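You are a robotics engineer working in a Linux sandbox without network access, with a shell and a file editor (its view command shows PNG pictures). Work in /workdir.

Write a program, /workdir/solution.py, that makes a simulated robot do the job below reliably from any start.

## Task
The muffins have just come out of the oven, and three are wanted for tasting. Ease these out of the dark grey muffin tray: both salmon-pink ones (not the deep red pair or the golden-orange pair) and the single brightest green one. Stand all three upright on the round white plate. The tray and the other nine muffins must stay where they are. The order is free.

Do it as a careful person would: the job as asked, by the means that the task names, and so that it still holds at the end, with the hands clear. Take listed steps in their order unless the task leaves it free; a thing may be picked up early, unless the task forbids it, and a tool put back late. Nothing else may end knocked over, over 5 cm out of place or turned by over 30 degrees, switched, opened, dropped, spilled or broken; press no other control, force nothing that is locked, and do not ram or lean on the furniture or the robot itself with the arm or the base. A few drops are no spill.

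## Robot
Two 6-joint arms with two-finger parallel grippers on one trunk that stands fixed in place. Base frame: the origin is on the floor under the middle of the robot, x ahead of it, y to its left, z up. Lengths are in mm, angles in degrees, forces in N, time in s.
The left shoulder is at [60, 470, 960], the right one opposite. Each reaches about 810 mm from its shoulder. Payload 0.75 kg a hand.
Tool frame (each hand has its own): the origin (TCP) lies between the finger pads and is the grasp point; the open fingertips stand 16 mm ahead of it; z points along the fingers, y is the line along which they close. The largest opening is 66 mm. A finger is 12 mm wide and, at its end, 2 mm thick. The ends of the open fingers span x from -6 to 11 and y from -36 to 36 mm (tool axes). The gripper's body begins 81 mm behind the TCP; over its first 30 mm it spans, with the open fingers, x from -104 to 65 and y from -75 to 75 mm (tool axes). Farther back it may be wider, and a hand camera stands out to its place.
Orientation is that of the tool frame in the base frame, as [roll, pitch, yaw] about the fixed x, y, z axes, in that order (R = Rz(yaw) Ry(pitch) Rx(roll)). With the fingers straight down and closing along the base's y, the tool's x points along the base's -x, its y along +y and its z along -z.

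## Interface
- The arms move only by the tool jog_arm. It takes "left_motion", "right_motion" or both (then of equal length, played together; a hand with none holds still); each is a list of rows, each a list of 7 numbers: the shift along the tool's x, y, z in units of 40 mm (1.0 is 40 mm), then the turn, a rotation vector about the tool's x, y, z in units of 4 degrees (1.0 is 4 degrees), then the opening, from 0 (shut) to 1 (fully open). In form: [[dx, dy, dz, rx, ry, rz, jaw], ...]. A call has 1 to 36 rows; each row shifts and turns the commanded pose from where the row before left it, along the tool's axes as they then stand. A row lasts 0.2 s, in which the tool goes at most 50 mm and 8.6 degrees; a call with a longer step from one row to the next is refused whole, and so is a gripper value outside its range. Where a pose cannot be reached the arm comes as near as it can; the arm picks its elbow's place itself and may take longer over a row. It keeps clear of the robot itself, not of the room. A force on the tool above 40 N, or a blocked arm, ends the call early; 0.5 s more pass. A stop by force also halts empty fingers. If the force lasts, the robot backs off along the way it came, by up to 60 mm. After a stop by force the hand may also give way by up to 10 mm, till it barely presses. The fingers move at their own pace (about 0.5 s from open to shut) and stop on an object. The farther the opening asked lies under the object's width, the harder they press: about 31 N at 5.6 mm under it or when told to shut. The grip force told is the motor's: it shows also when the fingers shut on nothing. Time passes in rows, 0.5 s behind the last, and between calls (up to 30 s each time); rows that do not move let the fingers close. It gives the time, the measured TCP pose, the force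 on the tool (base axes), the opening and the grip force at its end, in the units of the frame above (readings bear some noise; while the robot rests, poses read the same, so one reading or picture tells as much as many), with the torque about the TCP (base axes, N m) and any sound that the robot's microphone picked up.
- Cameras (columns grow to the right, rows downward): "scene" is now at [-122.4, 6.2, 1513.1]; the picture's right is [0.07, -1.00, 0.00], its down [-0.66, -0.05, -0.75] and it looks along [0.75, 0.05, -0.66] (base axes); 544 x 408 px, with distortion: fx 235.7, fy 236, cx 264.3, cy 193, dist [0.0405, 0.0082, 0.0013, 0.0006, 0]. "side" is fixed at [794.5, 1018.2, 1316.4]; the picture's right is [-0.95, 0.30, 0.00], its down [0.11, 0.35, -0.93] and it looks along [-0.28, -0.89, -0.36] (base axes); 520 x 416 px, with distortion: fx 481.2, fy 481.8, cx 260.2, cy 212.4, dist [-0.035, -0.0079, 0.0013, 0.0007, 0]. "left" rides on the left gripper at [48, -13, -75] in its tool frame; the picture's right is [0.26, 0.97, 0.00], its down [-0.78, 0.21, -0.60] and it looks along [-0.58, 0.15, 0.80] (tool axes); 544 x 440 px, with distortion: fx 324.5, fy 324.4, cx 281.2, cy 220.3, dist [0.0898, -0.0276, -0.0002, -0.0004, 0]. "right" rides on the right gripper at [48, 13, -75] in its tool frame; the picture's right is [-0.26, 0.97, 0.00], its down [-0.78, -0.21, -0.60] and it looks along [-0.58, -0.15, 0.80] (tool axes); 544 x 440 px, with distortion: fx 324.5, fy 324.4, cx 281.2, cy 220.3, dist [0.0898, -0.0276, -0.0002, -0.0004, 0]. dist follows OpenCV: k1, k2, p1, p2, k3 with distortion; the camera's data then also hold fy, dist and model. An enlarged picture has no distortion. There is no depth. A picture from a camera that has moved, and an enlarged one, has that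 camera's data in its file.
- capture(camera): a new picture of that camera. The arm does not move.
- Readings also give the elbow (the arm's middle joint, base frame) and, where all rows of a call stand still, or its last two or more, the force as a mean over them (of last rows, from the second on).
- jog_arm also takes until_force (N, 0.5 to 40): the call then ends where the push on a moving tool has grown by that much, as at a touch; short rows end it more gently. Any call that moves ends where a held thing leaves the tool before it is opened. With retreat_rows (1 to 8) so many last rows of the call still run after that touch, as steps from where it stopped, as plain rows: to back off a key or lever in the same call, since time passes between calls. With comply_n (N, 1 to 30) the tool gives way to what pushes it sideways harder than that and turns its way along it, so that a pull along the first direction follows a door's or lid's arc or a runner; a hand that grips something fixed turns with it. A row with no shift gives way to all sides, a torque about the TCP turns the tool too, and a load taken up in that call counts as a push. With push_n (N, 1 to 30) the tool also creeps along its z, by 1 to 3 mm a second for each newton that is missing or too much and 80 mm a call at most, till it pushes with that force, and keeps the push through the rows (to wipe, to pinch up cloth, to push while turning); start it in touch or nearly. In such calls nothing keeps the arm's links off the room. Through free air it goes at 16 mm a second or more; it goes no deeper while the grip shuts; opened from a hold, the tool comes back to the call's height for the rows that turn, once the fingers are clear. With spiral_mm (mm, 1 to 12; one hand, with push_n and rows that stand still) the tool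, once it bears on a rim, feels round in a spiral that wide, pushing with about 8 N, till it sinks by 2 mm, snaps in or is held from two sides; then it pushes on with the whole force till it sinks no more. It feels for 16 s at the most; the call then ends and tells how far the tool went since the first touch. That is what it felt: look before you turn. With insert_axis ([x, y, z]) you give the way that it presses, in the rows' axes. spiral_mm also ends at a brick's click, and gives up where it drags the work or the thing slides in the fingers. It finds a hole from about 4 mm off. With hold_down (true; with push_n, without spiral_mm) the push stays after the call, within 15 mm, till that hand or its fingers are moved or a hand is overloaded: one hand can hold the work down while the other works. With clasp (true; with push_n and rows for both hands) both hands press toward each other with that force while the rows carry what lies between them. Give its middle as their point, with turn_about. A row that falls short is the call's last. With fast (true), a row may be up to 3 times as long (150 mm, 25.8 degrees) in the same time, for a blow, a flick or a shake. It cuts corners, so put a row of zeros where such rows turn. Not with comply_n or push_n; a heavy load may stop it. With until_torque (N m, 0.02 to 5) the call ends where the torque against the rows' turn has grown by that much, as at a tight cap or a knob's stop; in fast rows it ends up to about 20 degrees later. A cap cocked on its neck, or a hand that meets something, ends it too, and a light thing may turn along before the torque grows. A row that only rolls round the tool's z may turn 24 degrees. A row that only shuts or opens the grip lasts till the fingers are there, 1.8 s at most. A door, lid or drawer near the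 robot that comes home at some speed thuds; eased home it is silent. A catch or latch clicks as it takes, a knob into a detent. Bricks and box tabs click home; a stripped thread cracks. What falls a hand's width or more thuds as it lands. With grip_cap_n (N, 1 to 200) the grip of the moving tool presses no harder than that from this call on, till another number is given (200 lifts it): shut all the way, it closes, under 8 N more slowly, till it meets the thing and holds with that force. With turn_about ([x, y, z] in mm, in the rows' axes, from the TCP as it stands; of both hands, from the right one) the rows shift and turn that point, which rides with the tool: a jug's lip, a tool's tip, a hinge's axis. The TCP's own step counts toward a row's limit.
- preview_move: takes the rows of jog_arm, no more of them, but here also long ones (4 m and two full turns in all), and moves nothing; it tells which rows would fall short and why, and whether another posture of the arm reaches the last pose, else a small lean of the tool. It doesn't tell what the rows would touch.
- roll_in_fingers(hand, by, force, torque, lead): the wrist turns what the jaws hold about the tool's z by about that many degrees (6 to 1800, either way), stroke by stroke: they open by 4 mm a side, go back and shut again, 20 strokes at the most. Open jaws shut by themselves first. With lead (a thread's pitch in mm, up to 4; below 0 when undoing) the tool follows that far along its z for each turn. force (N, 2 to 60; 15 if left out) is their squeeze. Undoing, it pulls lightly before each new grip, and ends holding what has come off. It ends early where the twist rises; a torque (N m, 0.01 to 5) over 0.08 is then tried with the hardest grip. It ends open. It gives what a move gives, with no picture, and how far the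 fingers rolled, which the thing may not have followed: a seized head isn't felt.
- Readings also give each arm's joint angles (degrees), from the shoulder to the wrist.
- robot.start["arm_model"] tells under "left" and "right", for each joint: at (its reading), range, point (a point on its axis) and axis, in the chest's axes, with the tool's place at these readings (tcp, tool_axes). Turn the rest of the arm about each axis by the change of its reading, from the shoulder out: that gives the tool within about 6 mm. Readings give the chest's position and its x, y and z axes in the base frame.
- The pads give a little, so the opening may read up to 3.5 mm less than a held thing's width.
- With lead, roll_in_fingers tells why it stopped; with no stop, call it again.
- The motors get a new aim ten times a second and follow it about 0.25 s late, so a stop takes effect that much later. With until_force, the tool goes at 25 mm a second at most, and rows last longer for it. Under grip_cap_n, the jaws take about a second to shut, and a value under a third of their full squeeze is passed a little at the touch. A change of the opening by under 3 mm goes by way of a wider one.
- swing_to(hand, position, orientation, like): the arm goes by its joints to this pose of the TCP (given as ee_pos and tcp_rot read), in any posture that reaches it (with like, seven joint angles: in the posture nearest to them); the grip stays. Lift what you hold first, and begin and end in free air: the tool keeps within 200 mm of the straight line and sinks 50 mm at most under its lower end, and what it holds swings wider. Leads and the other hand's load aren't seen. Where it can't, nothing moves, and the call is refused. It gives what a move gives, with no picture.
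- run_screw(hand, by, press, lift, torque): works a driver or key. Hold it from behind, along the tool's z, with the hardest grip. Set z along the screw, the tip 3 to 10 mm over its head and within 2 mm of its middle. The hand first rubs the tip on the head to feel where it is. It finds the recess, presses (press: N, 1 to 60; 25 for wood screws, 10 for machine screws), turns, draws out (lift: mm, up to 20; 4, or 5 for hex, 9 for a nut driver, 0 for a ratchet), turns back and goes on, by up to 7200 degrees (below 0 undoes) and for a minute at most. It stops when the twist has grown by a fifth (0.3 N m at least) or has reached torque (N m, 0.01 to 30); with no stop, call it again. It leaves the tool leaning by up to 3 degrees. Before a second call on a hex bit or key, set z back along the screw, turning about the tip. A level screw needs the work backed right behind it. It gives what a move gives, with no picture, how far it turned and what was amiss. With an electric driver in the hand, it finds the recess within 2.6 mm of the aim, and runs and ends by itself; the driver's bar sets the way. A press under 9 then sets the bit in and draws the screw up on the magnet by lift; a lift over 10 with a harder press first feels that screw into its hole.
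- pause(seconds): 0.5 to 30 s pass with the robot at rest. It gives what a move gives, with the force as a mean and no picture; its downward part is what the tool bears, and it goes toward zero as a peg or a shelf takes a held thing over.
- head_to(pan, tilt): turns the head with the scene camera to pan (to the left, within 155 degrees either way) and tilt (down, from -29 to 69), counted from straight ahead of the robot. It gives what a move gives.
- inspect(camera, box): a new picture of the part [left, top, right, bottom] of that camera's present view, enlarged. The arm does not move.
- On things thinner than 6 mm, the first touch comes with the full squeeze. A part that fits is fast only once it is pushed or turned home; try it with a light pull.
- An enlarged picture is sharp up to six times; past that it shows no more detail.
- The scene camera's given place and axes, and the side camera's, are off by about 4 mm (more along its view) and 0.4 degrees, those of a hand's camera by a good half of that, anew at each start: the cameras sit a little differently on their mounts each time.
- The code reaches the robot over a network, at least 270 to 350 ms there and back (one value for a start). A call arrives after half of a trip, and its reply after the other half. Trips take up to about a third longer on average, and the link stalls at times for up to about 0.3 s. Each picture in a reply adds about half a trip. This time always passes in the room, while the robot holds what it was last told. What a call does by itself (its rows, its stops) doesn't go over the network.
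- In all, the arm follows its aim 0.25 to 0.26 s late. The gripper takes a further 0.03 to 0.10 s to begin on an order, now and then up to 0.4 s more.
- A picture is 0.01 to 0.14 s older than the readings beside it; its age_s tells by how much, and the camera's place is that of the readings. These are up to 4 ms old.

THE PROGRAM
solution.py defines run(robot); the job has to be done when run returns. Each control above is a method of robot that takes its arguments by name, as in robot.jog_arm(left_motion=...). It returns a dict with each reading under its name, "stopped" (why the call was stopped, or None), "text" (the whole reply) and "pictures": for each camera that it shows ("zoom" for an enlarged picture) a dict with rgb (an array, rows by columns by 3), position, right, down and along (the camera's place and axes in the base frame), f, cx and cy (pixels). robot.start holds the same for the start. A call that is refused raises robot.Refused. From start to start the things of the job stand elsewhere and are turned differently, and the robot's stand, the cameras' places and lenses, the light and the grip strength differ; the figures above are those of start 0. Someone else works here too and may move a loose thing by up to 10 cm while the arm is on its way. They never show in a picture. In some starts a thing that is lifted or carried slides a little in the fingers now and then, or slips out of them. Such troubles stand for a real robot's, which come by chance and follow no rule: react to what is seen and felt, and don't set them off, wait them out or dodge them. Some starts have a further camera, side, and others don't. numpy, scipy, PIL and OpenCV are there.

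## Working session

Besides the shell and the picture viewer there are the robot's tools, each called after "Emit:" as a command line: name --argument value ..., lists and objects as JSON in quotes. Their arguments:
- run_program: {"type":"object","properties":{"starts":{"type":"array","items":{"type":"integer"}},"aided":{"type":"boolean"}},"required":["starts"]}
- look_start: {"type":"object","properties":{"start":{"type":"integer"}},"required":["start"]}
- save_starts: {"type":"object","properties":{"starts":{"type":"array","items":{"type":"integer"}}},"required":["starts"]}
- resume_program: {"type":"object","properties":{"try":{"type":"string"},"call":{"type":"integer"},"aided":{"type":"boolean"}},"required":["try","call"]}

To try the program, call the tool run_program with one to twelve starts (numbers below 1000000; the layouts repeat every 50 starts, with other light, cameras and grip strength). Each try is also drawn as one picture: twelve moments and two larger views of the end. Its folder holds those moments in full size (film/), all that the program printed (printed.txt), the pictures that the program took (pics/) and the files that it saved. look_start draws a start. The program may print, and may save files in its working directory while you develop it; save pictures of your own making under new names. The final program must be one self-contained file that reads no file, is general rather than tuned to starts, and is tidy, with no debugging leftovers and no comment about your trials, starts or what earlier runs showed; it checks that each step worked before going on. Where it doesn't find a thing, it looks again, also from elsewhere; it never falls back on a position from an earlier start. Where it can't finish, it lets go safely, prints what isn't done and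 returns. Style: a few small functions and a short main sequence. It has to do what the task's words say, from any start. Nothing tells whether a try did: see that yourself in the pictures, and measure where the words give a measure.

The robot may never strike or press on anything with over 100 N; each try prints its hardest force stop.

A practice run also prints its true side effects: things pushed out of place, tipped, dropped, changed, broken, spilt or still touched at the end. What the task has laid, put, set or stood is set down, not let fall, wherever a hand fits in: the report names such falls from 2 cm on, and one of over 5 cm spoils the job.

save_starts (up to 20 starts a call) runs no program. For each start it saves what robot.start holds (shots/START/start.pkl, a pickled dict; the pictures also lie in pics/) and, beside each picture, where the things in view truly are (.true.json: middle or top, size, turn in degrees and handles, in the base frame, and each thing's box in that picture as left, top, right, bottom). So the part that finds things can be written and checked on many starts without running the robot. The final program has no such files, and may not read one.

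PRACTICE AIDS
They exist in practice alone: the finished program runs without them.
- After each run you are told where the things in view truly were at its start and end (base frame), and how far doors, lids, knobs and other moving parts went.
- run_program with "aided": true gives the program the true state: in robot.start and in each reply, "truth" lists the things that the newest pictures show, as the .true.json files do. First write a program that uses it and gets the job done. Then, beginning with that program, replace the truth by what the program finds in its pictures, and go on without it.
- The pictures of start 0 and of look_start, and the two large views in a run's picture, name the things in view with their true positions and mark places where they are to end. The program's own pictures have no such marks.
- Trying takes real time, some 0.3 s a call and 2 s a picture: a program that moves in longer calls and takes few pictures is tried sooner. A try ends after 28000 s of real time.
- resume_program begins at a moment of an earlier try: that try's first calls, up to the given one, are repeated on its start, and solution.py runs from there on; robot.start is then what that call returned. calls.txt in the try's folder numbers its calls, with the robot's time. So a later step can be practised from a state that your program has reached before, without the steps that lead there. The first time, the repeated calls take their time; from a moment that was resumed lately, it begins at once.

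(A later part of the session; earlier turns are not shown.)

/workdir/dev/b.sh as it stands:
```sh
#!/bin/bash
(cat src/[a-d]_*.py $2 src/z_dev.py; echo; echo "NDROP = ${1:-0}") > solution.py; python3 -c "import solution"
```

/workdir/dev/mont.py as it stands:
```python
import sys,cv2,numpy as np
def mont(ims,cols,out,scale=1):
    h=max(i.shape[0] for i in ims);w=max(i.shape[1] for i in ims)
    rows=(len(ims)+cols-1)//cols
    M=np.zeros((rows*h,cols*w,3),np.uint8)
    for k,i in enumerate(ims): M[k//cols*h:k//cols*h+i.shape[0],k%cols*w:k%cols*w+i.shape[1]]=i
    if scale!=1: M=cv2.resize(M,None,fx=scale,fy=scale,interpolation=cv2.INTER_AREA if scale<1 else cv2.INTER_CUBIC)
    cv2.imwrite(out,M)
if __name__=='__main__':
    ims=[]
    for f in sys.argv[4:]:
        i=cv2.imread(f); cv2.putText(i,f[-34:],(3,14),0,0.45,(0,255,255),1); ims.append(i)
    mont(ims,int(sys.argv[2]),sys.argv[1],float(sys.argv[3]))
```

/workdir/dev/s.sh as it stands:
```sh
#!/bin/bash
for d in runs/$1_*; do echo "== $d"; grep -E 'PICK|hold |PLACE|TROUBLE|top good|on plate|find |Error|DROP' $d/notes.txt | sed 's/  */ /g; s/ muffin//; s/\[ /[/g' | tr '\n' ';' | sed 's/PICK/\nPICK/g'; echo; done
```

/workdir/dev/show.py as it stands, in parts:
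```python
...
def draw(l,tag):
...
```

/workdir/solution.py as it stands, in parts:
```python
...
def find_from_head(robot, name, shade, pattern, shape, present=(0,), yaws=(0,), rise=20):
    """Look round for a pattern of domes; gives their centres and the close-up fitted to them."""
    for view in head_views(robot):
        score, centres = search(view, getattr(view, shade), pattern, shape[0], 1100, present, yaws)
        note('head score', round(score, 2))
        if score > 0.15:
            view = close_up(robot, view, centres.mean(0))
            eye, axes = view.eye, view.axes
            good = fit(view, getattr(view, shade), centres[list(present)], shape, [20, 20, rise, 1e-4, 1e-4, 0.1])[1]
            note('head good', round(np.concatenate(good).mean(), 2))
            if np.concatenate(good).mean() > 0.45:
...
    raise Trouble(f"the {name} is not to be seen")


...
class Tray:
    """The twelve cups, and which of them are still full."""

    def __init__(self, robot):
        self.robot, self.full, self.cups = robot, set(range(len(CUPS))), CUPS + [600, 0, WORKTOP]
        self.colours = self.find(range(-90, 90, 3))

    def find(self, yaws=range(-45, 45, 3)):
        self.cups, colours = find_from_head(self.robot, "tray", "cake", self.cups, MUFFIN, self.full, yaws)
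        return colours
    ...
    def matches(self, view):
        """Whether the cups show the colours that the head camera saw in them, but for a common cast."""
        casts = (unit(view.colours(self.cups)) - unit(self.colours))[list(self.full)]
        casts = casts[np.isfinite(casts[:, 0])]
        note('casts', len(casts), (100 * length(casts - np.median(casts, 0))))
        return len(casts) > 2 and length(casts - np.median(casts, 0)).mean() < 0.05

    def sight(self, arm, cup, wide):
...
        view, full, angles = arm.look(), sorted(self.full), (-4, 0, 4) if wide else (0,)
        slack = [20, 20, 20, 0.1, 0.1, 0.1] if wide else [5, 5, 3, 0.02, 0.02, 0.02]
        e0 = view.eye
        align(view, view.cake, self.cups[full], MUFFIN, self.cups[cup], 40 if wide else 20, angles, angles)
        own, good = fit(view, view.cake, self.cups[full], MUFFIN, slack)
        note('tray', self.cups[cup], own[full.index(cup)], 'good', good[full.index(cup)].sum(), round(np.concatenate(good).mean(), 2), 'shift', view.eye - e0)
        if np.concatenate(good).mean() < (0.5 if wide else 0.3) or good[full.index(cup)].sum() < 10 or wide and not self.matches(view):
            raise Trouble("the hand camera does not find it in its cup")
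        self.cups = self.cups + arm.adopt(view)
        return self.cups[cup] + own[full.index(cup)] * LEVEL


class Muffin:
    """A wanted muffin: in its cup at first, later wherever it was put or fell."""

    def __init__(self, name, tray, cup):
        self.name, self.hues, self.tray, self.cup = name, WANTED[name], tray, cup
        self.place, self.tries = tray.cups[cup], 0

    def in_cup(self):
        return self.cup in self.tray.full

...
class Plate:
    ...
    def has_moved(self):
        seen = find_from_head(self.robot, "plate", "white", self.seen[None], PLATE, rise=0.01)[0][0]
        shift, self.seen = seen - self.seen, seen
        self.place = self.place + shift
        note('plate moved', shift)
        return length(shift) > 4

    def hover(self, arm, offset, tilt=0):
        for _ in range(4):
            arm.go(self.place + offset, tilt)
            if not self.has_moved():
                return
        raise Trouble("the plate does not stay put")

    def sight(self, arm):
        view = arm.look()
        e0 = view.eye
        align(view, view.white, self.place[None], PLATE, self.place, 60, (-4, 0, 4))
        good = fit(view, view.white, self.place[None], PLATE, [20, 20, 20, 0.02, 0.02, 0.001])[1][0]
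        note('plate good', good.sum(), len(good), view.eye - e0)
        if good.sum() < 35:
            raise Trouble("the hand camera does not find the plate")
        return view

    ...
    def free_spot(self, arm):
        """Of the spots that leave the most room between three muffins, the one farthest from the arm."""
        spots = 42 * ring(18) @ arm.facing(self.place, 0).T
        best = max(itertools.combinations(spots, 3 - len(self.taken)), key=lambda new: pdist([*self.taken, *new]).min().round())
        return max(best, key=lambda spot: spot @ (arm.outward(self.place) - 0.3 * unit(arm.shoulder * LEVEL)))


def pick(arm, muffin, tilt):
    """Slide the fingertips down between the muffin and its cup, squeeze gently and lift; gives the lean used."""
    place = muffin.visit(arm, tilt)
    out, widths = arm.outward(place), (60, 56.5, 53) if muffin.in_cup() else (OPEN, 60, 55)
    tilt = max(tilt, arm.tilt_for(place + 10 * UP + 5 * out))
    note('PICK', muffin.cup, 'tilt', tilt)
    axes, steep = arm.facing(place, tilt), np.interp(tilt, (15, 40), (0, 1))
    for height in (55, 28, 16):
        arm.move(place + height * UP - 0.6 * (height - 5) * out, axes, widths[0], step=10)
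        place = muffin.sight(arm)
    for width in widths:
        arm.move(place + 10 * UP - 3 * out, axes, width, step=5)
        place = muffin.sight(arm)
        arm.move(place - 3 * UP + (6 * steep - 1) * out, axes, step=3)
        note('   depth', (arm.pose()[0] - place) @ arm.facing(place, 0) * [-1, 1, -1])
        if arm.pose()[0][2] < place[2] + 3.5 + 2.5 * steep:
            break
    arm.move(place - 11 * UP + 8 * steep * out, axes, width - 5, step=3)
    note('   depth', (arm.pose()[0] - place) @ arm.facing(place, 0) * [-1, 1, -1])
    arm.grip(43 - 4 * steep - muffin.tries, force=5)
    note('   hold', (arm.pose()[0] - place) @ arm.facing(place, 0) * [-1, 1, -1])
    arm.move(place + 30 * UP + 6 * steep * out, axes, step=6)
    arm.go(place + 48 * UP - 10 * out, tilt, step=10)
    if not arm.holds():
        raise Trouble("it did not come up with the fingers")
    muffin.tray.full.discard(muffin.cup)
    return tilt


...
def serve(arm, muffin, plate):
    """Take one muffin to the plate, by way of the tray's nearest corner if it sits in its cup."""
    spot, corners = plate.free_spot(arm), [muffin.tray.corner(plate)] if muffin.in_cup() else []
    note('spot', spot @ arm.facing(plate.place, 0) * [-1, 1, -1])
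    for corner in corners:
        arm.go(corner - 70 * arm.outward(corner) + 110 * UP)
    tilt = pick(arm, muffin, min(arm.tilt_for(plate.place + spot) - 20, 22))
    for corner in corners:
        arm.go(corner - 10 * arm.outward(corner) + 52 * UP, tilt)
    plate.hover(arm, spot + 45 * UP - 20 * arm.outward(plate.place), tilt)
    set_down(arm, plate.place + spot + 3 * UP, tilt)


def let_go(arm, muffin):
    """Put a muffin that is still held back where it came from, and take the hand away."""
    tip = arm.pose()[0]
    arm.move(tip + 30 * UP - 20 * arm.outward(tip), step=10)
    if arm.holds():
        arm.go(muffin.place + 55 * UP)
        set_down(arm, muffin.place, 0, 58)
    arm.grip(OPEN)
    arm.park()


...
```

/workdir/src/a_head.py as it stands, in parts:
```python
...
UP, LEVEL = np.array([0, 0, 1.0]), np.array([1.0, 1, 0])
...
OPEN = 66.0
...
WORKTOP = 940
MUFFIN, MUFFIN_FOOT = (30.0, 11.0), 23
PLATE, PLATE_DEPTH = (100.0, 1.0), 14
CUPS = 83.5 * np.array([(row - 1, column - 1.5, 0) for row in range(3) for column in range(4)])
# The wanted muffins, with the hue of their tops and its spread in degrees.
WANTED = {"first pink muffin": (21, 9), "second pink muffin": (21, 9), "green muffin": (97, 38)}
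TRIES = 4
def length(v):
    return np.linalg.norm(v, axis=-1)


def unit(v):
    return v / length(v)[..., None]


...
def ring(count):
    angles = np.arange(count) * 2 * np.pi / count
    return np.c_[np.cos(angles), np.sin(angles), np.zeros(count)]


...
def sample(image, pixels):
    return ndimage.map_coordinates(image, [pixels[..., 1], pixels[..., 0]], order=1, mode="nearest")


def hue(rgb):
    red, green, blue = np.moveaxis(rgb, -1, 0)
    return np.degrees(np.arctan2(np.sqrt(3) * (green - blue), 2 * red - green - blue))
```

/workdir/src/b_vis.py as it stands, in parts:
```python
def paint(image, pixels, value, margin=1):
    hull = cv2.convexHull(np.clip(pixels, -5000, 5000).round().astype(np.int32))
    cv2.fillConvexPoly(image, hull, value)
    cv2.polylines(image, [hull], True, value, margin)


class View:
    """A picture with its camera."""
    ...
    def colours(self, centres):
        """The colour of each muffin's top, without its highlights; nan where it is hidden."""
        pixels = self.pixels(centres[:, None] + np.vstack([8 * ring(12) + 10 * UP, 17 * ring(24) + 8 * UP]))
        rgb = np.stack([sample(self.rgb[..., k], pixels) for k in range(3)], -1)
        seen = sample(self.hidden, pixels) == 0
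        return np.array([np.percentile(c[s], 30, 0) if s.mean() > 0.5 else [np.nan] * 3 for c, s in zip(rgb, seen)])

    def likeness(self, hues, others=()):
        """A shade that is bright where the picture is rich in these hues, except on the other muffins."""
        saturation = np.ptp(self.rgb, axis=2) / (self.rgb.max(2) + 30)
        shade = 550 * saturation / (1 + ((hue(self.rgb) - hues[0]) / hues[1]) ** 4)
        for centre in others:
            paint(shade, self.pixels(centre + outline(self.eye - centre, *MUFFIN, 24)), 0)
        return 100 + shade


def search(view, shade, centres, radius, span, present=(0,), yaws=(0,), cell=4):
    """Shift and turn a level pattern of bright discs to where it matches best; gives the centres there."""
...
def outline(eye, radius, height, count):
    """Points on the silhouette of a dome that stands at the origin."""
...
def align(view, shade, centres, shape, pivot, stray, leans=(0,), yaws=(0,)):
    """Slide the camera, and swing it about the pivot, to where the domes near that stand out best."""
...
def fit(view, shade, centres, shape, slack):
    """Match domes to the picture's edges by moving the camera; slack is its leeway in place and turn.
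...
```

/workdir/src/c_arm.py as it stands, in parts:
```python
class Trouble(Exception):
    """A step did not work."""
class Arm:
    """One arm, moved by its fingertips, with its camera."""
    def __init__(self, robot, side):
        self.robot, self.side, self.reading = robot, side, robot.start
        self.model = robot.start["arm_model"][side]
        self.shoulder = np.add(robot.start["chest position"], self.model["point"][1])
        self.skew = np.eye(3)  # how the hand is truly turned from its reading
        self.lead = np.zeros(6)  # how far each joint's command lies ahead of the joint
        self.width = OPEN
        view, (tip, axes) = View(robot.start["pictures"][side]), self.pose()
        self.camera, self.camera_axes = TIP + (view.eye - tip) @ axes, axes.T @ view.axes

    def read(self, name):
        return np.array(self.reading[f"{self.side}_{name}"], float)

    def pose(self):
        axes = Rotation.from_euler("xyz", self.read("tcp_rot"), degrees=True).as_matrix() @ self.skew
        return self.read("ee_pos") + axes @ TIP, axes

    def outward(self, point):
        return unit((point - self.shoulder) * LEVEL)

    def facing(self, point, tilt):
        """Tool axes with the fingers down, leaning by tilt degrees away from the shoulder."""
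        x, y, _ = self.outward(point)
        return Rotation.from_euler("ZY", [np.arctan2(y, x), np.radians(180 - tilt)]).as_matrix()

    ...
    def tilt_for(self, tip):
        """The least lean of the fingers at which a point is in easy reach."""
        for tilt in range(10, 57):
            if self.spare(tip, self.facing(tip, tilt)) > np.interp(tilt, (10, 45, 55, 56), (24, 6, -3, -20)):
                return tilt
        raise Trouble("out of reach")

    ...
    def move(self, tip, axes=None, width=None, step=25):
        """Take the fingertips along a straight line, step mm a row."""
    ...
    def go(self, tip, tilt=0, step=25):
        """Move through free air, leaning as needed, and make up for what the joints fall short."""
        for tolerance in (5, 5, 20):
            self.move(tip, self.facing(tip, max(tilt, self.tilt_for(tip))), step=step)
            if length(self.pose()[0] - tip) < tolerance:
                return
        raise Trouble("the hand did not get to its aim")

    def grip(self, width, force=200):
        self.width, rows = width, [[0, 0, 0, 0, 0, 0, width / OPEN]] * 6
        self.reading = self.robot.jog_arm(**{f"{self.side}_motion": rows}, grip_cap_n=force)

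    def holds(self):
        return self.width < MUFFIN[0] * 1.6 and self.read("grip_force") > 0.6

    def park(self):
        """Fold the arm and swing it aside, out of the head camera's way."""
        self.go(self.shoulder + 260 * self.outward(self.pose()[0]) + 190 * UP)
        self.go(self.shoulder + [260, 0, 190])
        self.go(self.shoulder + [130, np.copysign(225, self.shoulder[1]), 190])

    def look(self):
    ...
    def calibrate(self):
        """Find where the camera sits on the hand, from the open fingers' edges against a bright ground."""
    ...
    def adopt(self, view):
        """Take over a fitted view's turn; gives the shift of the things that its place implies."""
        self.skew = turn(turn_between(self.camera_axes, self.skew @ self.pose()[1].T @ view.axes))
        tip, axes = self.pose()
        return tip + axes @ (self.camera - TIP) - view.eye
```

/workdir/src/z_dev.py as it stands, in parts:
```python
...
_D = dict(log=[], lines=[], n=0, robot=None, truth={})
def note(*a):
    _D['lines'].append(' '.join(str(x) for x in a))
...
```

```bash
cd /workdir && dev/s.sh 017
```

```text
== runs/017_start10

PICK 0 tilt 10; hold [2.2 0.2 -12.7];DROP 0.01;PLACE tilt 10;TROUBLE it slipped out of the fingers;top good 2 42 filled 0.0 [100.0 100.2];on plate first pink False [-8.2 71.5 -0.0];find 0.46 [563.4 531.0 967.3] 1.695032654368635;TROUBLE the hand camera does not find it in its cup;find 0.47 [567.1 530.8 967.3] 2.2961280574429788;TROUBLE the hand camera does not find it in its cup;find 0.46 [563.0 530.8 967.3] 1.6678535875253084;TROUBLE the hand camera does not find it in its cup;
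PICK 1 tilt 10; hold [1.7 -0.3 -13.8];DROP 0.72;PLACE tilt 10;TROUBLE it slipped out of the fingers;top good 25 42 filled 0.0 [127.9 134.9];on plate second pink False [-52.1 18.5 0.0];find 0.38 [877.7 428.5 967.3] 78.94943853092431;TROUBLE out of reach;top good 25 42 filled 0.0 [128.8 135.1];on plate second pink False [-52.2 18.5 0.0];find 0.39 [873.7 432.5 967.3] 77.8206070130569;top good 6 31 filled 0.12 [100.0 100.0];TROUBLE the hand camera does not find it standing upright;top good 25 42 filled 0.0 [128.5 136.9];on plate second pink False [-51.8 19.1 0.0];find 0.39 [873.6 432.5 967.3] 77.82544878016668;top good 6 20 filled 0.54 [100.0 100.3];TROUBLE the hand camera does not find it standing upright;
PICK 5 tilt 20; hold [2.7 -0.1 -12.5];DROP 0.05;PLACE tilt 20;TROUBLE it slipped out of the fingers;top good 25 42 filled 0.0 [128.1 133.8];on plate second pink False [-52.4 18.4 -0.0];top good 4 42 filled 0.0 [108.7 112.4];on plate green False [-32.3 28.0 0.0];find 0.57 [595.6 562.5 967.4] 8.295554969685913;top good 15 34 filled 1.0 [254.1 268.0];
PICK 5 tilt 10;top good 23 42 filled 1.0 [254.6 262.2];top good 20 42 filled 1.0 [256.9 264.6];top good 17 42 filled 1.0 [257.2 268.4];top good 19 42 filled 1.0 [258.7 269.1]; hold [-0.9 -0.6 -12.8];PLACE tilt 10;top good 24 42 filled 0.0 [131.8 134.9];on plate second pink False [-51.7 19.2 0.0];top good 26 42 filled 1.0 [250.4 260.6];on plate green True [35.1 -32.9 0.0];
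== runs/017_start12

PICK 0 tilt 10; hold [2.2 1.0 -11.1];DROP 0.14;PLACE tilt 11;TROUBLE it slipped out of the fingers;top good 3 42 filled 0.0 [100.0 100.0];on plate first pink False [76.9 8.9 -0.0];find 0.46 [804.9 422.3 967.0] 76.00204808168128;top good 4 30 filled 0.0 [100.0 100.0];TROUBLE the hand camera does not find it standing upright;top good 0 42 filled 0.0 [100.0 100.0];on plate first pink False [70.5 0.3 0.0];find 0.45 [804.7 430.1 967.0] 74.58797617027078;top good 3 28 filled 0.21 [100.0 100.0];TROUBLE the hand camera does not find it standing upright;top good 3 42 filled 0.0 [100.0 100.0];on plate first pink False [78.4 6.7 -0.0];find 0.47 [804.8 434.2 967.0] 73.89385204655173;top good 0 16 filled 1.0 [100.0 100.0];TROUBLE the hand camera does not find it standing upright;
PICK 1 tilt 10; hold [0.3 -0.2 -13.0];DROP 0.48;PLACE tilt 12;TROUBLE it slipped out of the fingers;top good 1 42 filled 0.0 [100.0 100.0];on plate first pink False [76.0 6.3 0.0];top good 1 42 filled 0.0 [100.0 100.0];on plate second pink False [76.0 6.3 0.0];find 0.6 [455.0 295.9 967.0] 86.56937275070854;top good 29 42 filled 1.0 [286.7 310.3];
PICK 1 tilt 10;top good 30 42 filled 1.0 [287.8 306.5];top good 29 42 filled 1.0 [286.4 306.8];top good 28 42 filled 1.0 [288.9 307.5];top good 29 42 filled 1.0 [291.7 305.0]; hold [-0.0 -1.3 -14.4];DROP 0.82;PLACE tilt 12;TROUBLE it slipped out of the fingers;top good 17 42 filled 1.0 [295.3 314.6];on plate first pink True [-43.1 19.1 0.0];top good 18 42 filled 0.0 [100.0 100.0];on plate second pink False [-38.8 19.0 0.0];find 0.49 [807.0 423.9 967.0] 93.28101309970074;top good 4 24 filled 0.33 [100.0 100.0];TROUBLE the hand camera does not find it standing upright;top good 17 42 filled 1.0 [294.6 311.9];on plate first pink True [-43.1 19.5 0.0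];top good 18 42 filled 0.0 [100.0 100.0];on plate second pink False [-38.4 19.5 0.0];find 0.52 [807.0 423.9 967.0] 93.28235728603474;top good 4 23 filled 0.42 [100.0 100.0];TROUBLE the hand camera does not find it standing upright;
PICK 5 tilt 11; hold [0.4 -0.2 -13.2];PLACE tilt 13;top good 17 42 filled 1.0 [294.9 312.7];on plate first pink True [-43.2 19.0 0.0];top good 7 42 filled 0.0 [100.0 100.0];on plate second pink False [-42.9 15.9 0.0];top good 31 42 filled 1.0 [254.3 270.6];on plate green True [30.8 27.8 0.0];
== runs/017_start14

PICK 0 tilt 10; hold [0.8 0.8 -11.4];DROP 0.17;PLACE tilt 10;TROUBLE it slipped out of the fingers;top good 0 42 filled 0.0 [100.0 100.0];on plate first pink False [78.4 -4.9 0.0];find 0.44 [875.3 422.5 965.0] 75.23449227697007;TROUBLE out of reach;top good 0 42 filled 0.0 [100.0 100.0];on plate first pink False [81.4 -2.2 0.0];find 0.42 [875.2 422.6 965.0] 75.26361652516125;top good 4 36 filled 0.0 [100.0 100.0];TROUBLE the hand camera does not find it standing upright;top good 0 42 filled 0.0 [100.0 100.1];on plate first pink False [-4.6 82.2 0.0];find 0.39 [871.2 430.6 965.0] 73.33205726757973;TROUBLE the hand did not get to its aim;
PICK 1 tilt 10; hold [1.0 0.3 -12.5];DROP 0.31;PLACE tilt 10;TROUBLE it slipped out of the fingers;top good 0 42 filled 0.0 [100.0 100.1];on plate first pink False [81.1 -7.9 0.0];top good 0 42 filled 0.0 [100.0 100.1];on plate second pink False [81.1 -7.9 0.0];find 0.46 [542.0 468.4 965.0] 38.193356511942355;top good 9 42 filled 1.0 [252.0 283.8];TROUBLE the hand camera does not find it standing upright;top good 0 42 filled 0.0 [100.0 100.0];on plate first pink False [78.1 -10.5 0.0];top good 0 42 filled 0.0 [100.0 100.0];on plate second pink False [78.1 -10.5 0.0];find 0.52 [530.0 468.5 965.0] 37.0047812549109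;top good 10 42 filled 1.0 [249.2 276.3];TROUBLE the hand camera does not find it standing upright;top good 0 42 filled 0.0 [100.0 100.0];on plate first pink False [81.1 -7.9 0.0];top good 0 42 filled 0.0 [100.0 100.0];on plate second pink False [81.1 -7.9 0.0];find 0.5 [526.0 468.5 965.0] 36.63570854118727;top good 13 42 filled 1.0 [250.9 274.9];
PICK 1 tilt 10;top good 16 42 filled 1.0 [253.5 278.8];top good 17 42 filled 1.0 [266.6 285.2];top good 10 42 filled 1.0 [268.2 290.9];TROUBLE the hand camera does not find it standing upright;
PICK 5 tilt 22; hold [5.4 -0.6 -11.2];DROP 0.64;PLACE tilt 22;TROUBLE it slipped out of the fingers;top good 1 42 filled 0.0 [100.0 100.1];on plate first pink False [-7.8 71.3 -0.0];top good 1 42 filled 0.0 [100.0 100.1];on plate second pink False [-7.8 71.3 -0.0];top good 0 38 filled 0.0 [113.2 116.3];on plate green False [5.7 -36.0 0.0];find 0.6 [459.8 301.8 965.0] 77.65370249423053;top good 28 42 filled 1.0 [255.5 267.1];
PICK 5 tilt 10;top good 27 42 filled 1.0 [256.4 267.4];top good 26 42 filled 1.0 [259.7 271.2];top good 27 42 filled 1.0 [260.9 271.7];top good 23 42 filled 1.0 [260.5 272.8]; hold [0.6 -1.1 -14.6];PLACE tilt 10;top good 0 40 filled 0.0 [100.0 100.1];on plate first pink False [-4.2 81.6 0.0];top good 0 40 filled 0.0 [100.0 100.1];on plate second pink False [-4.2 81.6 0.0];top good 29 42 filled 1.0 [256.5 267.9];on plate green True [21.0 -36.4 0.0];
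== runs/017_start16

PICK 0 tilt 12; hold [3.5 -0.1 -10.6];DROP 0.22;PLACE tilt 14;TROUBLE it slipped out of the fingers;top good 0 42 filled 0.0 [100.0 100.1];on plate first pink False [13.8 72.8 0.0];find 0.41 [938.3 435.1 964.1] 67.48247363829223;TROUBLE out of reach;top good 0 42 filled 0.0 [100.0 100.1];on plate first pink False [81.2 -6.8 0.0];find 0.42 [938.3 435.1 964.1] 67.48304650852354;TROUBLE out of reach;top good 0 42 filled 0.0 [100.0 100.1];on plate first pink False [81.2 -6.8 0.0];find 0.37 [938.4 431.1 964.1] 68.13693965154458;TROUBLE out of reach;
PICK 1 tilt 15; hold [0.5 -0.5 -12.4];DROP 0.32;PLACE tilt 15;TROUBLE it slipped out of the fingers;top good 0 42 filled 0.0 [100.0 100.1];on plate first pink False [81.2 -6.8 0.0];top good 0 42 filled 0.0 [100.0 100.1];on plate second pink False [81.2 -6.8 0.0];find 0.58 [572.8 424.9 964.2] 44.70746271388269;top good 30 42 filled 1.0 [276.1 305.0];
PICK 1 tilt 10;top good 28 42 filled 1.0 [275.5 303.5];top good 27 42 filled 1.0 [276.2 304.8];top good 28 42 filled 1.0 [276.4 303.2];top good 31 42 filled 1.0 [282.1 304.8]; hold [-0.7 0.7 -16.4];DROP 0.45;PLACE tilt 14;TROUBLE it slipped out of the fingers;top good 0 42 filled 0.0 [100.0 100.1];on plate first pink False [81.2 -6.8 0.0];top good 0 42 filled 0.0 [100.0 100.1];on plate second pink False [81.2 -6.8 0.0];find 0.6 [516.8 276.9 964.2] 83.39610756383436;top good 30 42 filled 1.0 [281.7 306.7];
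PICK 1 tilt 10;top good 28 42 filled 1.0 [281.4 306.6];top good 28 42 filled 1.0 [280.0 306.8];top good 29 42 filled 1.0 [283.8 308.3];top good 27 42 filled 1.0 [287.1 307.5]; hold [0.4 0.6 -16.8];PLACE tilt 14;top good 29 42 filled 1.0 [290.6 308.2];on plate first pink True [27.7 -34.5 0.0];top good 18 42 filled 0.0 [100.0 100.0];on plate second pink False [24.7 -33.7 0.0];top good 25 42 filled 1.0 [289.8 308.2];on plate first pink True [27.5 -34.4 0.0];top good 16 42 filled 0.0 [100.0 100.0];on plate second pink False [24.2 -34.1 0.0];find 0.39 [936.8 432.9 964.2] 83.57248753209744;TROUBLE out of reach;
PICK 5 tilt 33; hold [8.9 -0.7 -8.0];PLACE tilt 33;top good 30 42 filled 1.0 [292.0 308.6];on plate first pink True [28.0 -33.7 0.0];top good 19 42 filled 0.0 [100.0 100.0];on plate second pink False [25.1 -32.8 0.0];top good 33 42 filled 1.0 [261.1 269.8];on plate green True [18.0 40.8 0.0];
```

```bash
cd /workdir && cat > dev/t11.py <<'E'
import pickle,sys,glob
sys.path.insert(0,'dev')
from show import *
ims=[]
for d in sorted(glob.glob(f'runs/{sys.argv[1]}_*')):
    log=pickle.load(open(f'{d}/log.pkl','rb'))
    k=max(i for i,l in enumerate(log) if l['cam']=='scene' and 'fit' in l and len(l['fit']['centres'])>1)
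    ims.append(draw(log[k],f'{d[14:]}:{k}'))
    if d.endswith('10'): ims.append(draw(log[-1],'10')); ims.append(draw(log[-3],'10'))
mont(ims,3,'dev/m1.png',1)
E
python3 dev/t11.py 017
```

```text
(no output)
```

View /workdir/dev/m1.png

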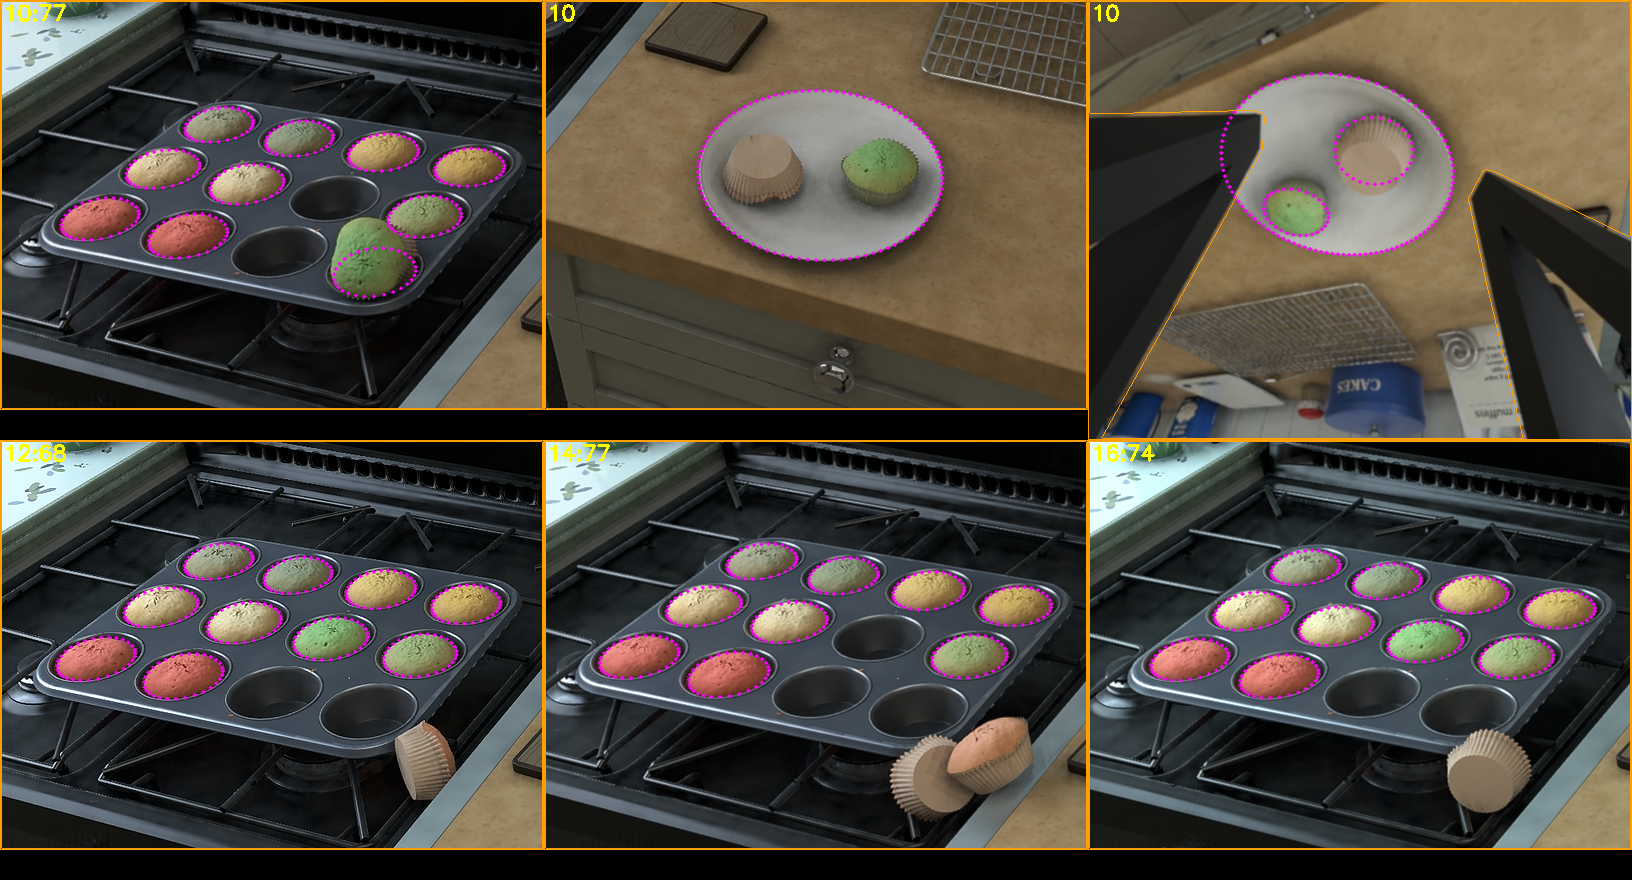

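```bash
cd /workdir && sed -i 's/        return 100 + shade/        return shade/' src/b_vis.py && python3 - <<'E'
s=open('/workdir/src/a_head.py').read()
s=s.replace('''WANTED = {"first pink muffin": (21, 9), "second pink muffin": (21, 9), "green muffin": (97, 38)}''','''WANTED = [("a pink muffin", (21, 9)), ("a pink muffin", (21, 9)), ("the green muffin", (97, 38))]''')
open('/workdir/src/a_head.py','w').write(s)
E
cat > src/d_job.py <<'E'
def head_views(robot):
    for pan, tilt in ((20, 38), (45, 38), (-10, 45), (-40, 38), (20, 55)):
        robot.head_to(pan=pan, tilt=tilt)
        yield View(robot.capture(camera="scene")["pictures"]["scene"])


def close_up(robot, view, centre):
    pixels = view.pixels(centre + 220 * ring(16))
    box = np.clip([pixels.min(0), pixels.max(0)], 0, view.white.shape[::-1])
    return View(robot.inspect(camera="scene", box=box.ravel().astype(int).tolist())["pictures"]["zoom"])


def find_from_head(robot, name, shade, pattern, shape, present=(0,), yaws=(0,), rise=20):
    """Look round for a pattern of domes; gives their centres and colours."""
    for view in head_views(robot):
        score, centres = search(view, getattr(view, shade), pattern, shape[0], 1100, present, yaws)
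        note('head score', round(score, 2))
        if score > 0.15:
            view = close_up(robot, view, centres.mean(0))
            eye, axes, slack = view.eye, view.axes, [20, 20, rise, 1e-4, 1e-4, 0.1]
            _, good = fit(view, getattr(view, shade), centres[list(present)], shape, slack)
            note('head good', round(np.concatenate(good).mean(), 2))
            if np.concatenate(good).mean() > 0.45:
                return (centres - view.eye) @ view.axes @ axes.T + eye, view.colours(centres)
    raise Trouble(f"the {name} is not to be seen")


def find_top(view, shade, place, stray, rise):
    """Move the camera so that a muffin's top shows at place; gives the share of its outline that fits."""
    align(view, 100 + shade, place[None], MUFFIN, place, stray)
    _, (good,) = fit(view, shade, place[None], MUFFIN, [10, 10, rise, 1e-4, 1e-4, 1e-4])
    pixels = view.pixels(place + 0.7 * outline(view.eye - place, *MUFFIN, 24))
    filled = (sample(shade, pixels) > 100) | (sample(view.hidden, pixels) > 0)
    note('top good', good.sum(), len(good), 'filled', filled.mean().round(2), np.percentile(sample(shade, pixels), [10, 50]))
    return good.mean() if good.sum() > 5 and filled.mean() > 0.75 else 0


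class Tray:
    """The twelve cups, and which of them are still full."""

    def __init__(self, robot):
        self.robot, self.full, self.cups = robot, set(range(len(CUPS))), CUPS + [600, 0, WORKTOP]
        self.colours = self.find(range(-90, 90, 3))

    def find(self, yaws=range(-45, 45, 3)):
        self.cups, colours = find_from_head(self.robot, "tray", "cake", self.cups, MUFFIN, self.full, yaws)
        return colours

    def assign(self, muffins, plate):
        """Give the muffins their cups: the pair that follows the deep red one in hue, and the greenest."""
        pinks = sorted(np.argsort(hue(self.colours))[2:4], key=lambda cup: length(self.cups[cup] - plate.place))
        green = np.argmax(self.colours[:, 1] - self.colours[:, ::2].max(1))
        for muffin, cup in zip(muffins, [*pinks, green]):
            muffin.tray, muffin.cup = self, cup

    def corner(self, plate):
        return self.cups[length(self.cups - plate.place).argmin()]

    def matches(self, view):
        """Whether the cups show the colours that the head camera saw in them, but for a common cast."""
        casts = (unit(view.colours(self.cups)) - unit(self.colours))[list(self.full)]
        casts = casts[np.isfinite(casts[:, 0])]
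        note('casts', len(casts), (100 * length(casts - np.median(casts, 0))).mean().round(1))
        return len(casts) < 2 or length(casts - np.median(casts, 0)).mean() < 0.07

    def sight(self, arm, cup, wide):
        """Measure the tray with the hand camera; gives the place of one cup's muffin."""
        view, full, angles = arm.look(), [cup, *(self.full - {cup})], (-4, 0, 4) if wide else (0,)
        slack = [20, 20, 20, 0.1, 0.1, 0.1] if wide else [5, 5, 3, 0.02, 0.02, 0.02]
        e0 = view.eye; _D['log'][-1].update(ref=self.colours, cups=self.cups, order=full, wide=wide)
        align(view, view.cake, self.cups[full], MUFFIN, self.cups[cup], 40 if wide else 20, angles, angles)
        own, good = fit(view, view.cake, self.cups[full], MUFFIN, slack)
        note('tray', self.cups[cup], own[0], 'good', good[0].sum(), round(np.concatenate(good).mean(), 2), 'shift', view.eye - e0)
        if np.concatenate(good).mean() < (0.5 if wide else 0.3) or good[0].sum() < 10 or not self.matches(view):
            raise Trouble("the hand camera does not find it in its cup")
        self.cups = self.cups + arm.adopt(view)
        return self.cups[cup] + own[0] * LEVEL


class Muffin:
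    """A wanted muffin: in its cup at first, later wherever it was put or fell."""

    def __init__(self, name, hues):
        self.name, self.hues, self.tries, self.served = name, hues, 0, False
        self.tray = self.cup = self.place = None

    def in_cup(self):
        return self.cup in self.tray.full

    def sight(self, arm, wide=False):
        """Measure its place with the hand camera."""
        if self.in_cup():
            self.place = self.tray.sight(arm, self.cup, wide)
        else:
            view = arm.look()
            if not find_top(view, view.likeness(self.hues), self.place, *((48, 30) if wide else (20, 3))):
                raise Trouble("the hand camera does not find its top")
            self.place = self.place + arm.adopt(view)
        note('muffin', self.place, 'off', (arm.pose()[0] - self.place) @ arm.facing(self.place, 0) * [-1, 1, -1])
        return self.place

    def visit(self, arm, tilt=0):
        """Bring the hand camera over it, from elsewhere at each try, and measure its place."""
        place = self.tray.cups[self.cup] if self.in_cup() else self.place
        arm.go(place - (70 - 12 * self.tries) * arm.outward(place) + 100 * UP, tilt)
        return self.sight(arm, wide=True)

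    def find(self, plate):
        """Look for it by its colour along the way from its cup to the plate."""
        tray, home = self.tray, self.tray.cups[self.cup]
        others = [*tray.cups[list(tray.full - {self.cup})], *(plate.seen + offset for offset in plate.taken)]
        way = np.vstack([point + 130 * ring(12) for point in (home, tray.corner(plate), plate.seen)])
        middle = plate.seen + (home - plate.seen) / 2 * LEVEL
        for view in head_views(tray.robot):
            shade = view.likeness(self.hues, others) * paint(np.zeros_like(view.hidden), view.pixels(way), 1)
            score, (self.place,) = search(view, 100 + shade, middle[None], MUFFIN[0], 600)
            note('find', round(score, 2), self.place, length(unit(self.place - view.eye) - unit(home - view.eye)).round(3))
            if score > 0.25:
                at_home = length(unit(self.place - view.eye) - unit(home - view.eye)) < 0.012
                tray.full = tray.full | {self.cup} if at_home and self.tries % 2 else tray.full - {self.cup}
                return
        raise Trouble("its top is not to be seen")


class Plate:
    """The plate, as the head camera sees it and as the hand finds it, and the spots taken on it."""

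    def __init__(self, robot):
        self.robot, self.taken = robot, []
        self.seen = self.place = self.find(np.array([600, 0, WORKTOP + 20.0]), rise=20)

    def find(self, guess, rise):
        return find_from_head(self.robot, "plate", "white", guess[None], PLATE, rise=rise)[0][0]

    def hover(self, arm, offset, tilt=0):
        """Take the hand to an offset from the plate, following it if it has been moved."""
        for _ in range(TRIES):
            arm.go(self.place + offset, tilt)
            shift = self.find(self.seen, rise=0.01) - self.seen
            self.seen, self.place = self.seen + shift, self.place + shift
            note('plate moved' if length(shift) < 4 else 'PLATE MOVED', shift)
            if length(shift) < 4:
                return
        raise Trouble("the plate does not stay put")

    def sight(self, arm):
        view = arm.look()
        e0 = view.eye
        align(view, view.white, self.place[None], PLATE, self.place, 60, (-4, 0, 4))
        _, (good,) = fit(view, view.white, self.place[None], PLATE, [20, 20, 20, 0.02, 0.02, 0.001])
        note('plate good', good.sum(), len(good), view.eye - e0)
        if good.sum() < 35:
            raise Trouble("the hand camera does not find the plate")
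        return view

    def measure(self, arm):
        """Calibrate the hand camera against the white plate, and measure the plate with it."""
        self.hover(arm, 65 * UP - 80 * arm.outward(self.place), arm.tilt_for(self.place))
        arm.calibrate()
        self.place = self.place + arm.adopt(self.sight(arm))
        note('plate', self.place)

    def check(self, arm, muffins):
        """Look which muffins stand upright on the plate, in spots that leave room for the rest."""
        self.hover(arm, 140 * (UP - arm.outward(self.place)))
        view, height = self.sight(arm), (MUFFIN_FOOT - PLATE_DEPTH) * UP
        eye, self.taken = view.eye, []
        for muffin in (muffin for muffin in muffins if not muffin.in_cup()):
            shade = view.likeness(muffin.hues, [self.place + offset for offset in self.taken])
            upright = find_top(view, shade, self.place + height, 64, 0.01) > 0.25
            offset, view.eye = eye - view.eye, eye
            muffin.served = upright and (18 if len(self.taken) < 2 else 0) < length(offset) < 58
            note('on plate', muffin.name, muffin.served, offset @ arm.facing(self.place, 0) * [-1, 1, -1])
            if muffin.served:
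                self.taken.append(offset + height)

    def free_spot(self, arm):
        """Of the spots that leave the most room between three muffins, the one farthest from the arm."""
        choices = itertools.combinations(42 * ring(18) @ arm.facing(self.place, 0).T, 3 - len(self.taken))
        spots = max(choices, key=lambda new: pdist([*self.taken, *new]).min().round())
        return max(spots, key=lambda spot: spot @ (arm.outward(self.place) - 0.3 * unit(arm.shoulder * LEVEL)))


def pick(arm, muffin, tilt):
    """Slide the fingertips down between the muffin and its cup, squeeze gently and lift; gives the lean used."""
    place = muffin.visit(arm, tilt)
    out, sunk = arm.outward(place), place[2] < muffin.tray.cups[0, 2] + 12
    tilt, widths = max(tilt, arm.tilt_for(place + 10 * UP + 5 * out)), (60, 56.5, 53) if sunk else (OPEN, 60, 55)
    note('PICK', muffin.cup, 'tilt', tilt)
    axes, steep = arm.facing(place, tilt), np.interp(tilt, (15, 40), (0, 1))
    for height in (55, 28, 16):
        arm.move(place + height * UP - 0.6 * (height - 5) * out, axes, widths[0], step=10)
        place = muffin.sight(arm)
    for width in widths:  # narrower each time that a fingertip lands on the cup's rim
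        arm.move(place + 10 * UP - 3 * out, axes, width, step=5)
        place = muffin.sight(arm)
        arm.move(place - 3 * UP + (6 * steep - 1) * out, axes, step=3)
        note('   depth', (arm.pose()[0] - place) @ arm.facing(place, 0) * [-1, 1, -1])
        if arm.pose()[0][2] < place[2] + 3.5 + 2.5 * steep:
            break
    arm.move(place - 11 * UP + 8 * steep * out, axes, width - 5, step=3)
    note('   depth', (arm.pose()[0] - place) @ arm.facing(place, 0) * [-1, 1, -1])
    arm.grip(43 - 4 * steep - muffin.tries, force=5)
    note('   hold', (arm.pose()[0] - place) @ arm.facing(place, 0) * [-1, 1, -1])
    arm.move(place + 30 * UP + 6 * steep * out, axes, step=6)
    arm.go(place + 48 * UP - 10 * out, tilt, step=10)
    if not arm.holds():
        raise Trouble("it did not come up with the fingers")
    muffin.tray.full.discard(muffin.cup)
    return tilt


def set_down(arm, tip, tilt, width=OPEN):
    """Lower the fingertips to a point, open them and draw them away."""
    away, tilt = UP - arm.outward(tip) / 3, max(tilt, arm.tilt_for(tip))
    note('PLACE tilt', tilt)
    for height, step in ((15, 10), (0, 4)):
        if not arm.holds():
            raise Trouble("it slipped out of the fingers")
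        arm.go(tip + height * away, tilt, step)
    arm.grip(width)
    arm.go(tip + 45 * away, tilt, step=8)


def serve(arm, muffin, plate):
    """Take one muffin to the plate, by way of the tray's nearest corner if it sits in its cup."""
    if len(muffin.tray.full) == len(CUPS):
        muffin.visit(arm)  # the cups show how the hand is truly turned
        plate.measure(arm)
    spot, corners = plate.free_spot(arm), [muffin.tray.corner(plate)] if muffin.in_cup() else []
    for corner in corners:
        arm.go(corner - 70 * arm.outward(corner) + 110 * UP)
    tilt = pick(arm, muffin, min(arm.tilt_for(plate.place + spot) - 20, 22))
    for corner in corners:
        arm.go(corner - 10 * arm.outward(corner) + 52 * UP, tilt)
    plate.hover(arm, spot + 45 * UP - 20 * arm.outward(plate.place), tilt)
    set_down(arm, plate.place + spot + 3 * UP, tilt)


def let_go(arm, muffin):
    """Put a muffin that is still held back where it came from, and take the hand away."""
    tip = arm.pose()[0]
    arm.move(tip + 30 * UP - 20 * arm.outward(tip), step=10)
    if arm.holds():
        arm.go(muffin.place + 55 * UP)
        set_down(arm, muffin.place, 0, 58)
    arm.grip(OPEN)
    arm.park()


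def attempt(arm, muffin, plate, muffins):
    """One try at serving a muffin. After a failed one, everything is looked for anew."""
    if muffin.tries:
        plate.check(arm, muffins)
        if muffin.served:
            return
        arm.park()
        muffin.tray.find()
        muffin.find(plate)
    serve(arm, muffin, plate)
    plate.check(arm, muffins)


def serve_all(arm, plate, muffins):
    while muffin := next((muffin for muffin in muffins if not muffin.served and muffin.tries < TRIES), None):
        try:
            attempt(arm, muffin, plate, muffins)
        except (Trouble, arm.robot.Refused) as trouble:
            print(f"Trouble with {muffin.name}: {trouble}.")
            note('TROUBLE', trouble)
            let_go(arm, muffin)
        muffin.tries += 1


def run(robot):
    arms, muffins = [Arm(robot, side) for side in ("right", "left")], [Muffin(*kind) for kind in WANTED]
    try:
        for arm in arms:
            arm.park()
        tray, plate = Tray(robot), Plate(robot)
        tray.assign(muffins, plate)
        arm = min(arms, key=lambda arm: length(arm.shoulder - tray.cups.mean(0)))
        serve_all(arm, plate, muffins)
        arm.park()
        note(plate.find(plate.seen, 1))
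    except (Trouble, robot.Refused) as trouble:
        print(f"Stopped: {trouble}.")
    for muffin in muffins:
        if not muffin.served:
            print(f"Not done: {muffin.name} does not stand upright on the plate.")
E
python3 - <<'E'
s=open('/workdir/src/b_vis.py').read()
s=s.replace('''    cv2.fillConvexPoly(image, hull, value)
    cv2.polylines(image, [hull], True, value, margin)
''','''    return cv2.polylines(cv2.fillConvexPoly(image, hull, value), [hull], True, value, margin)
''').replace("def paint(image, pixels, value, margin=1):\n",'def paint(image, pixels, value, margin=1):\n    """Fill the hull of the pixels, in place."""\n')
open('/workdir/src/b_vis.py','w').write(s)
E
cat > dev/s.sh <<'E'
#!/bin/bash
for d in runs/$1_*; do echo -n "== $d "; grep -E 'PICK|hold |PLACE|TROUBLE|False|^find |Error|DROP|MOVED|left the tool' $d/notes.txt | sed 's/.*left the tool.*/LEFT/; s/  */ /g; s/ muffin//; s/\[ /[/g; s/ tilt//' | tr '\n' ';'; grep 'top good' $d/notes.txt | tail -3 | cut -d' ' -f3,6 | tr '\n' ';'; echo; done
E
dev/b.sh 0
```

```text
(no output)
```

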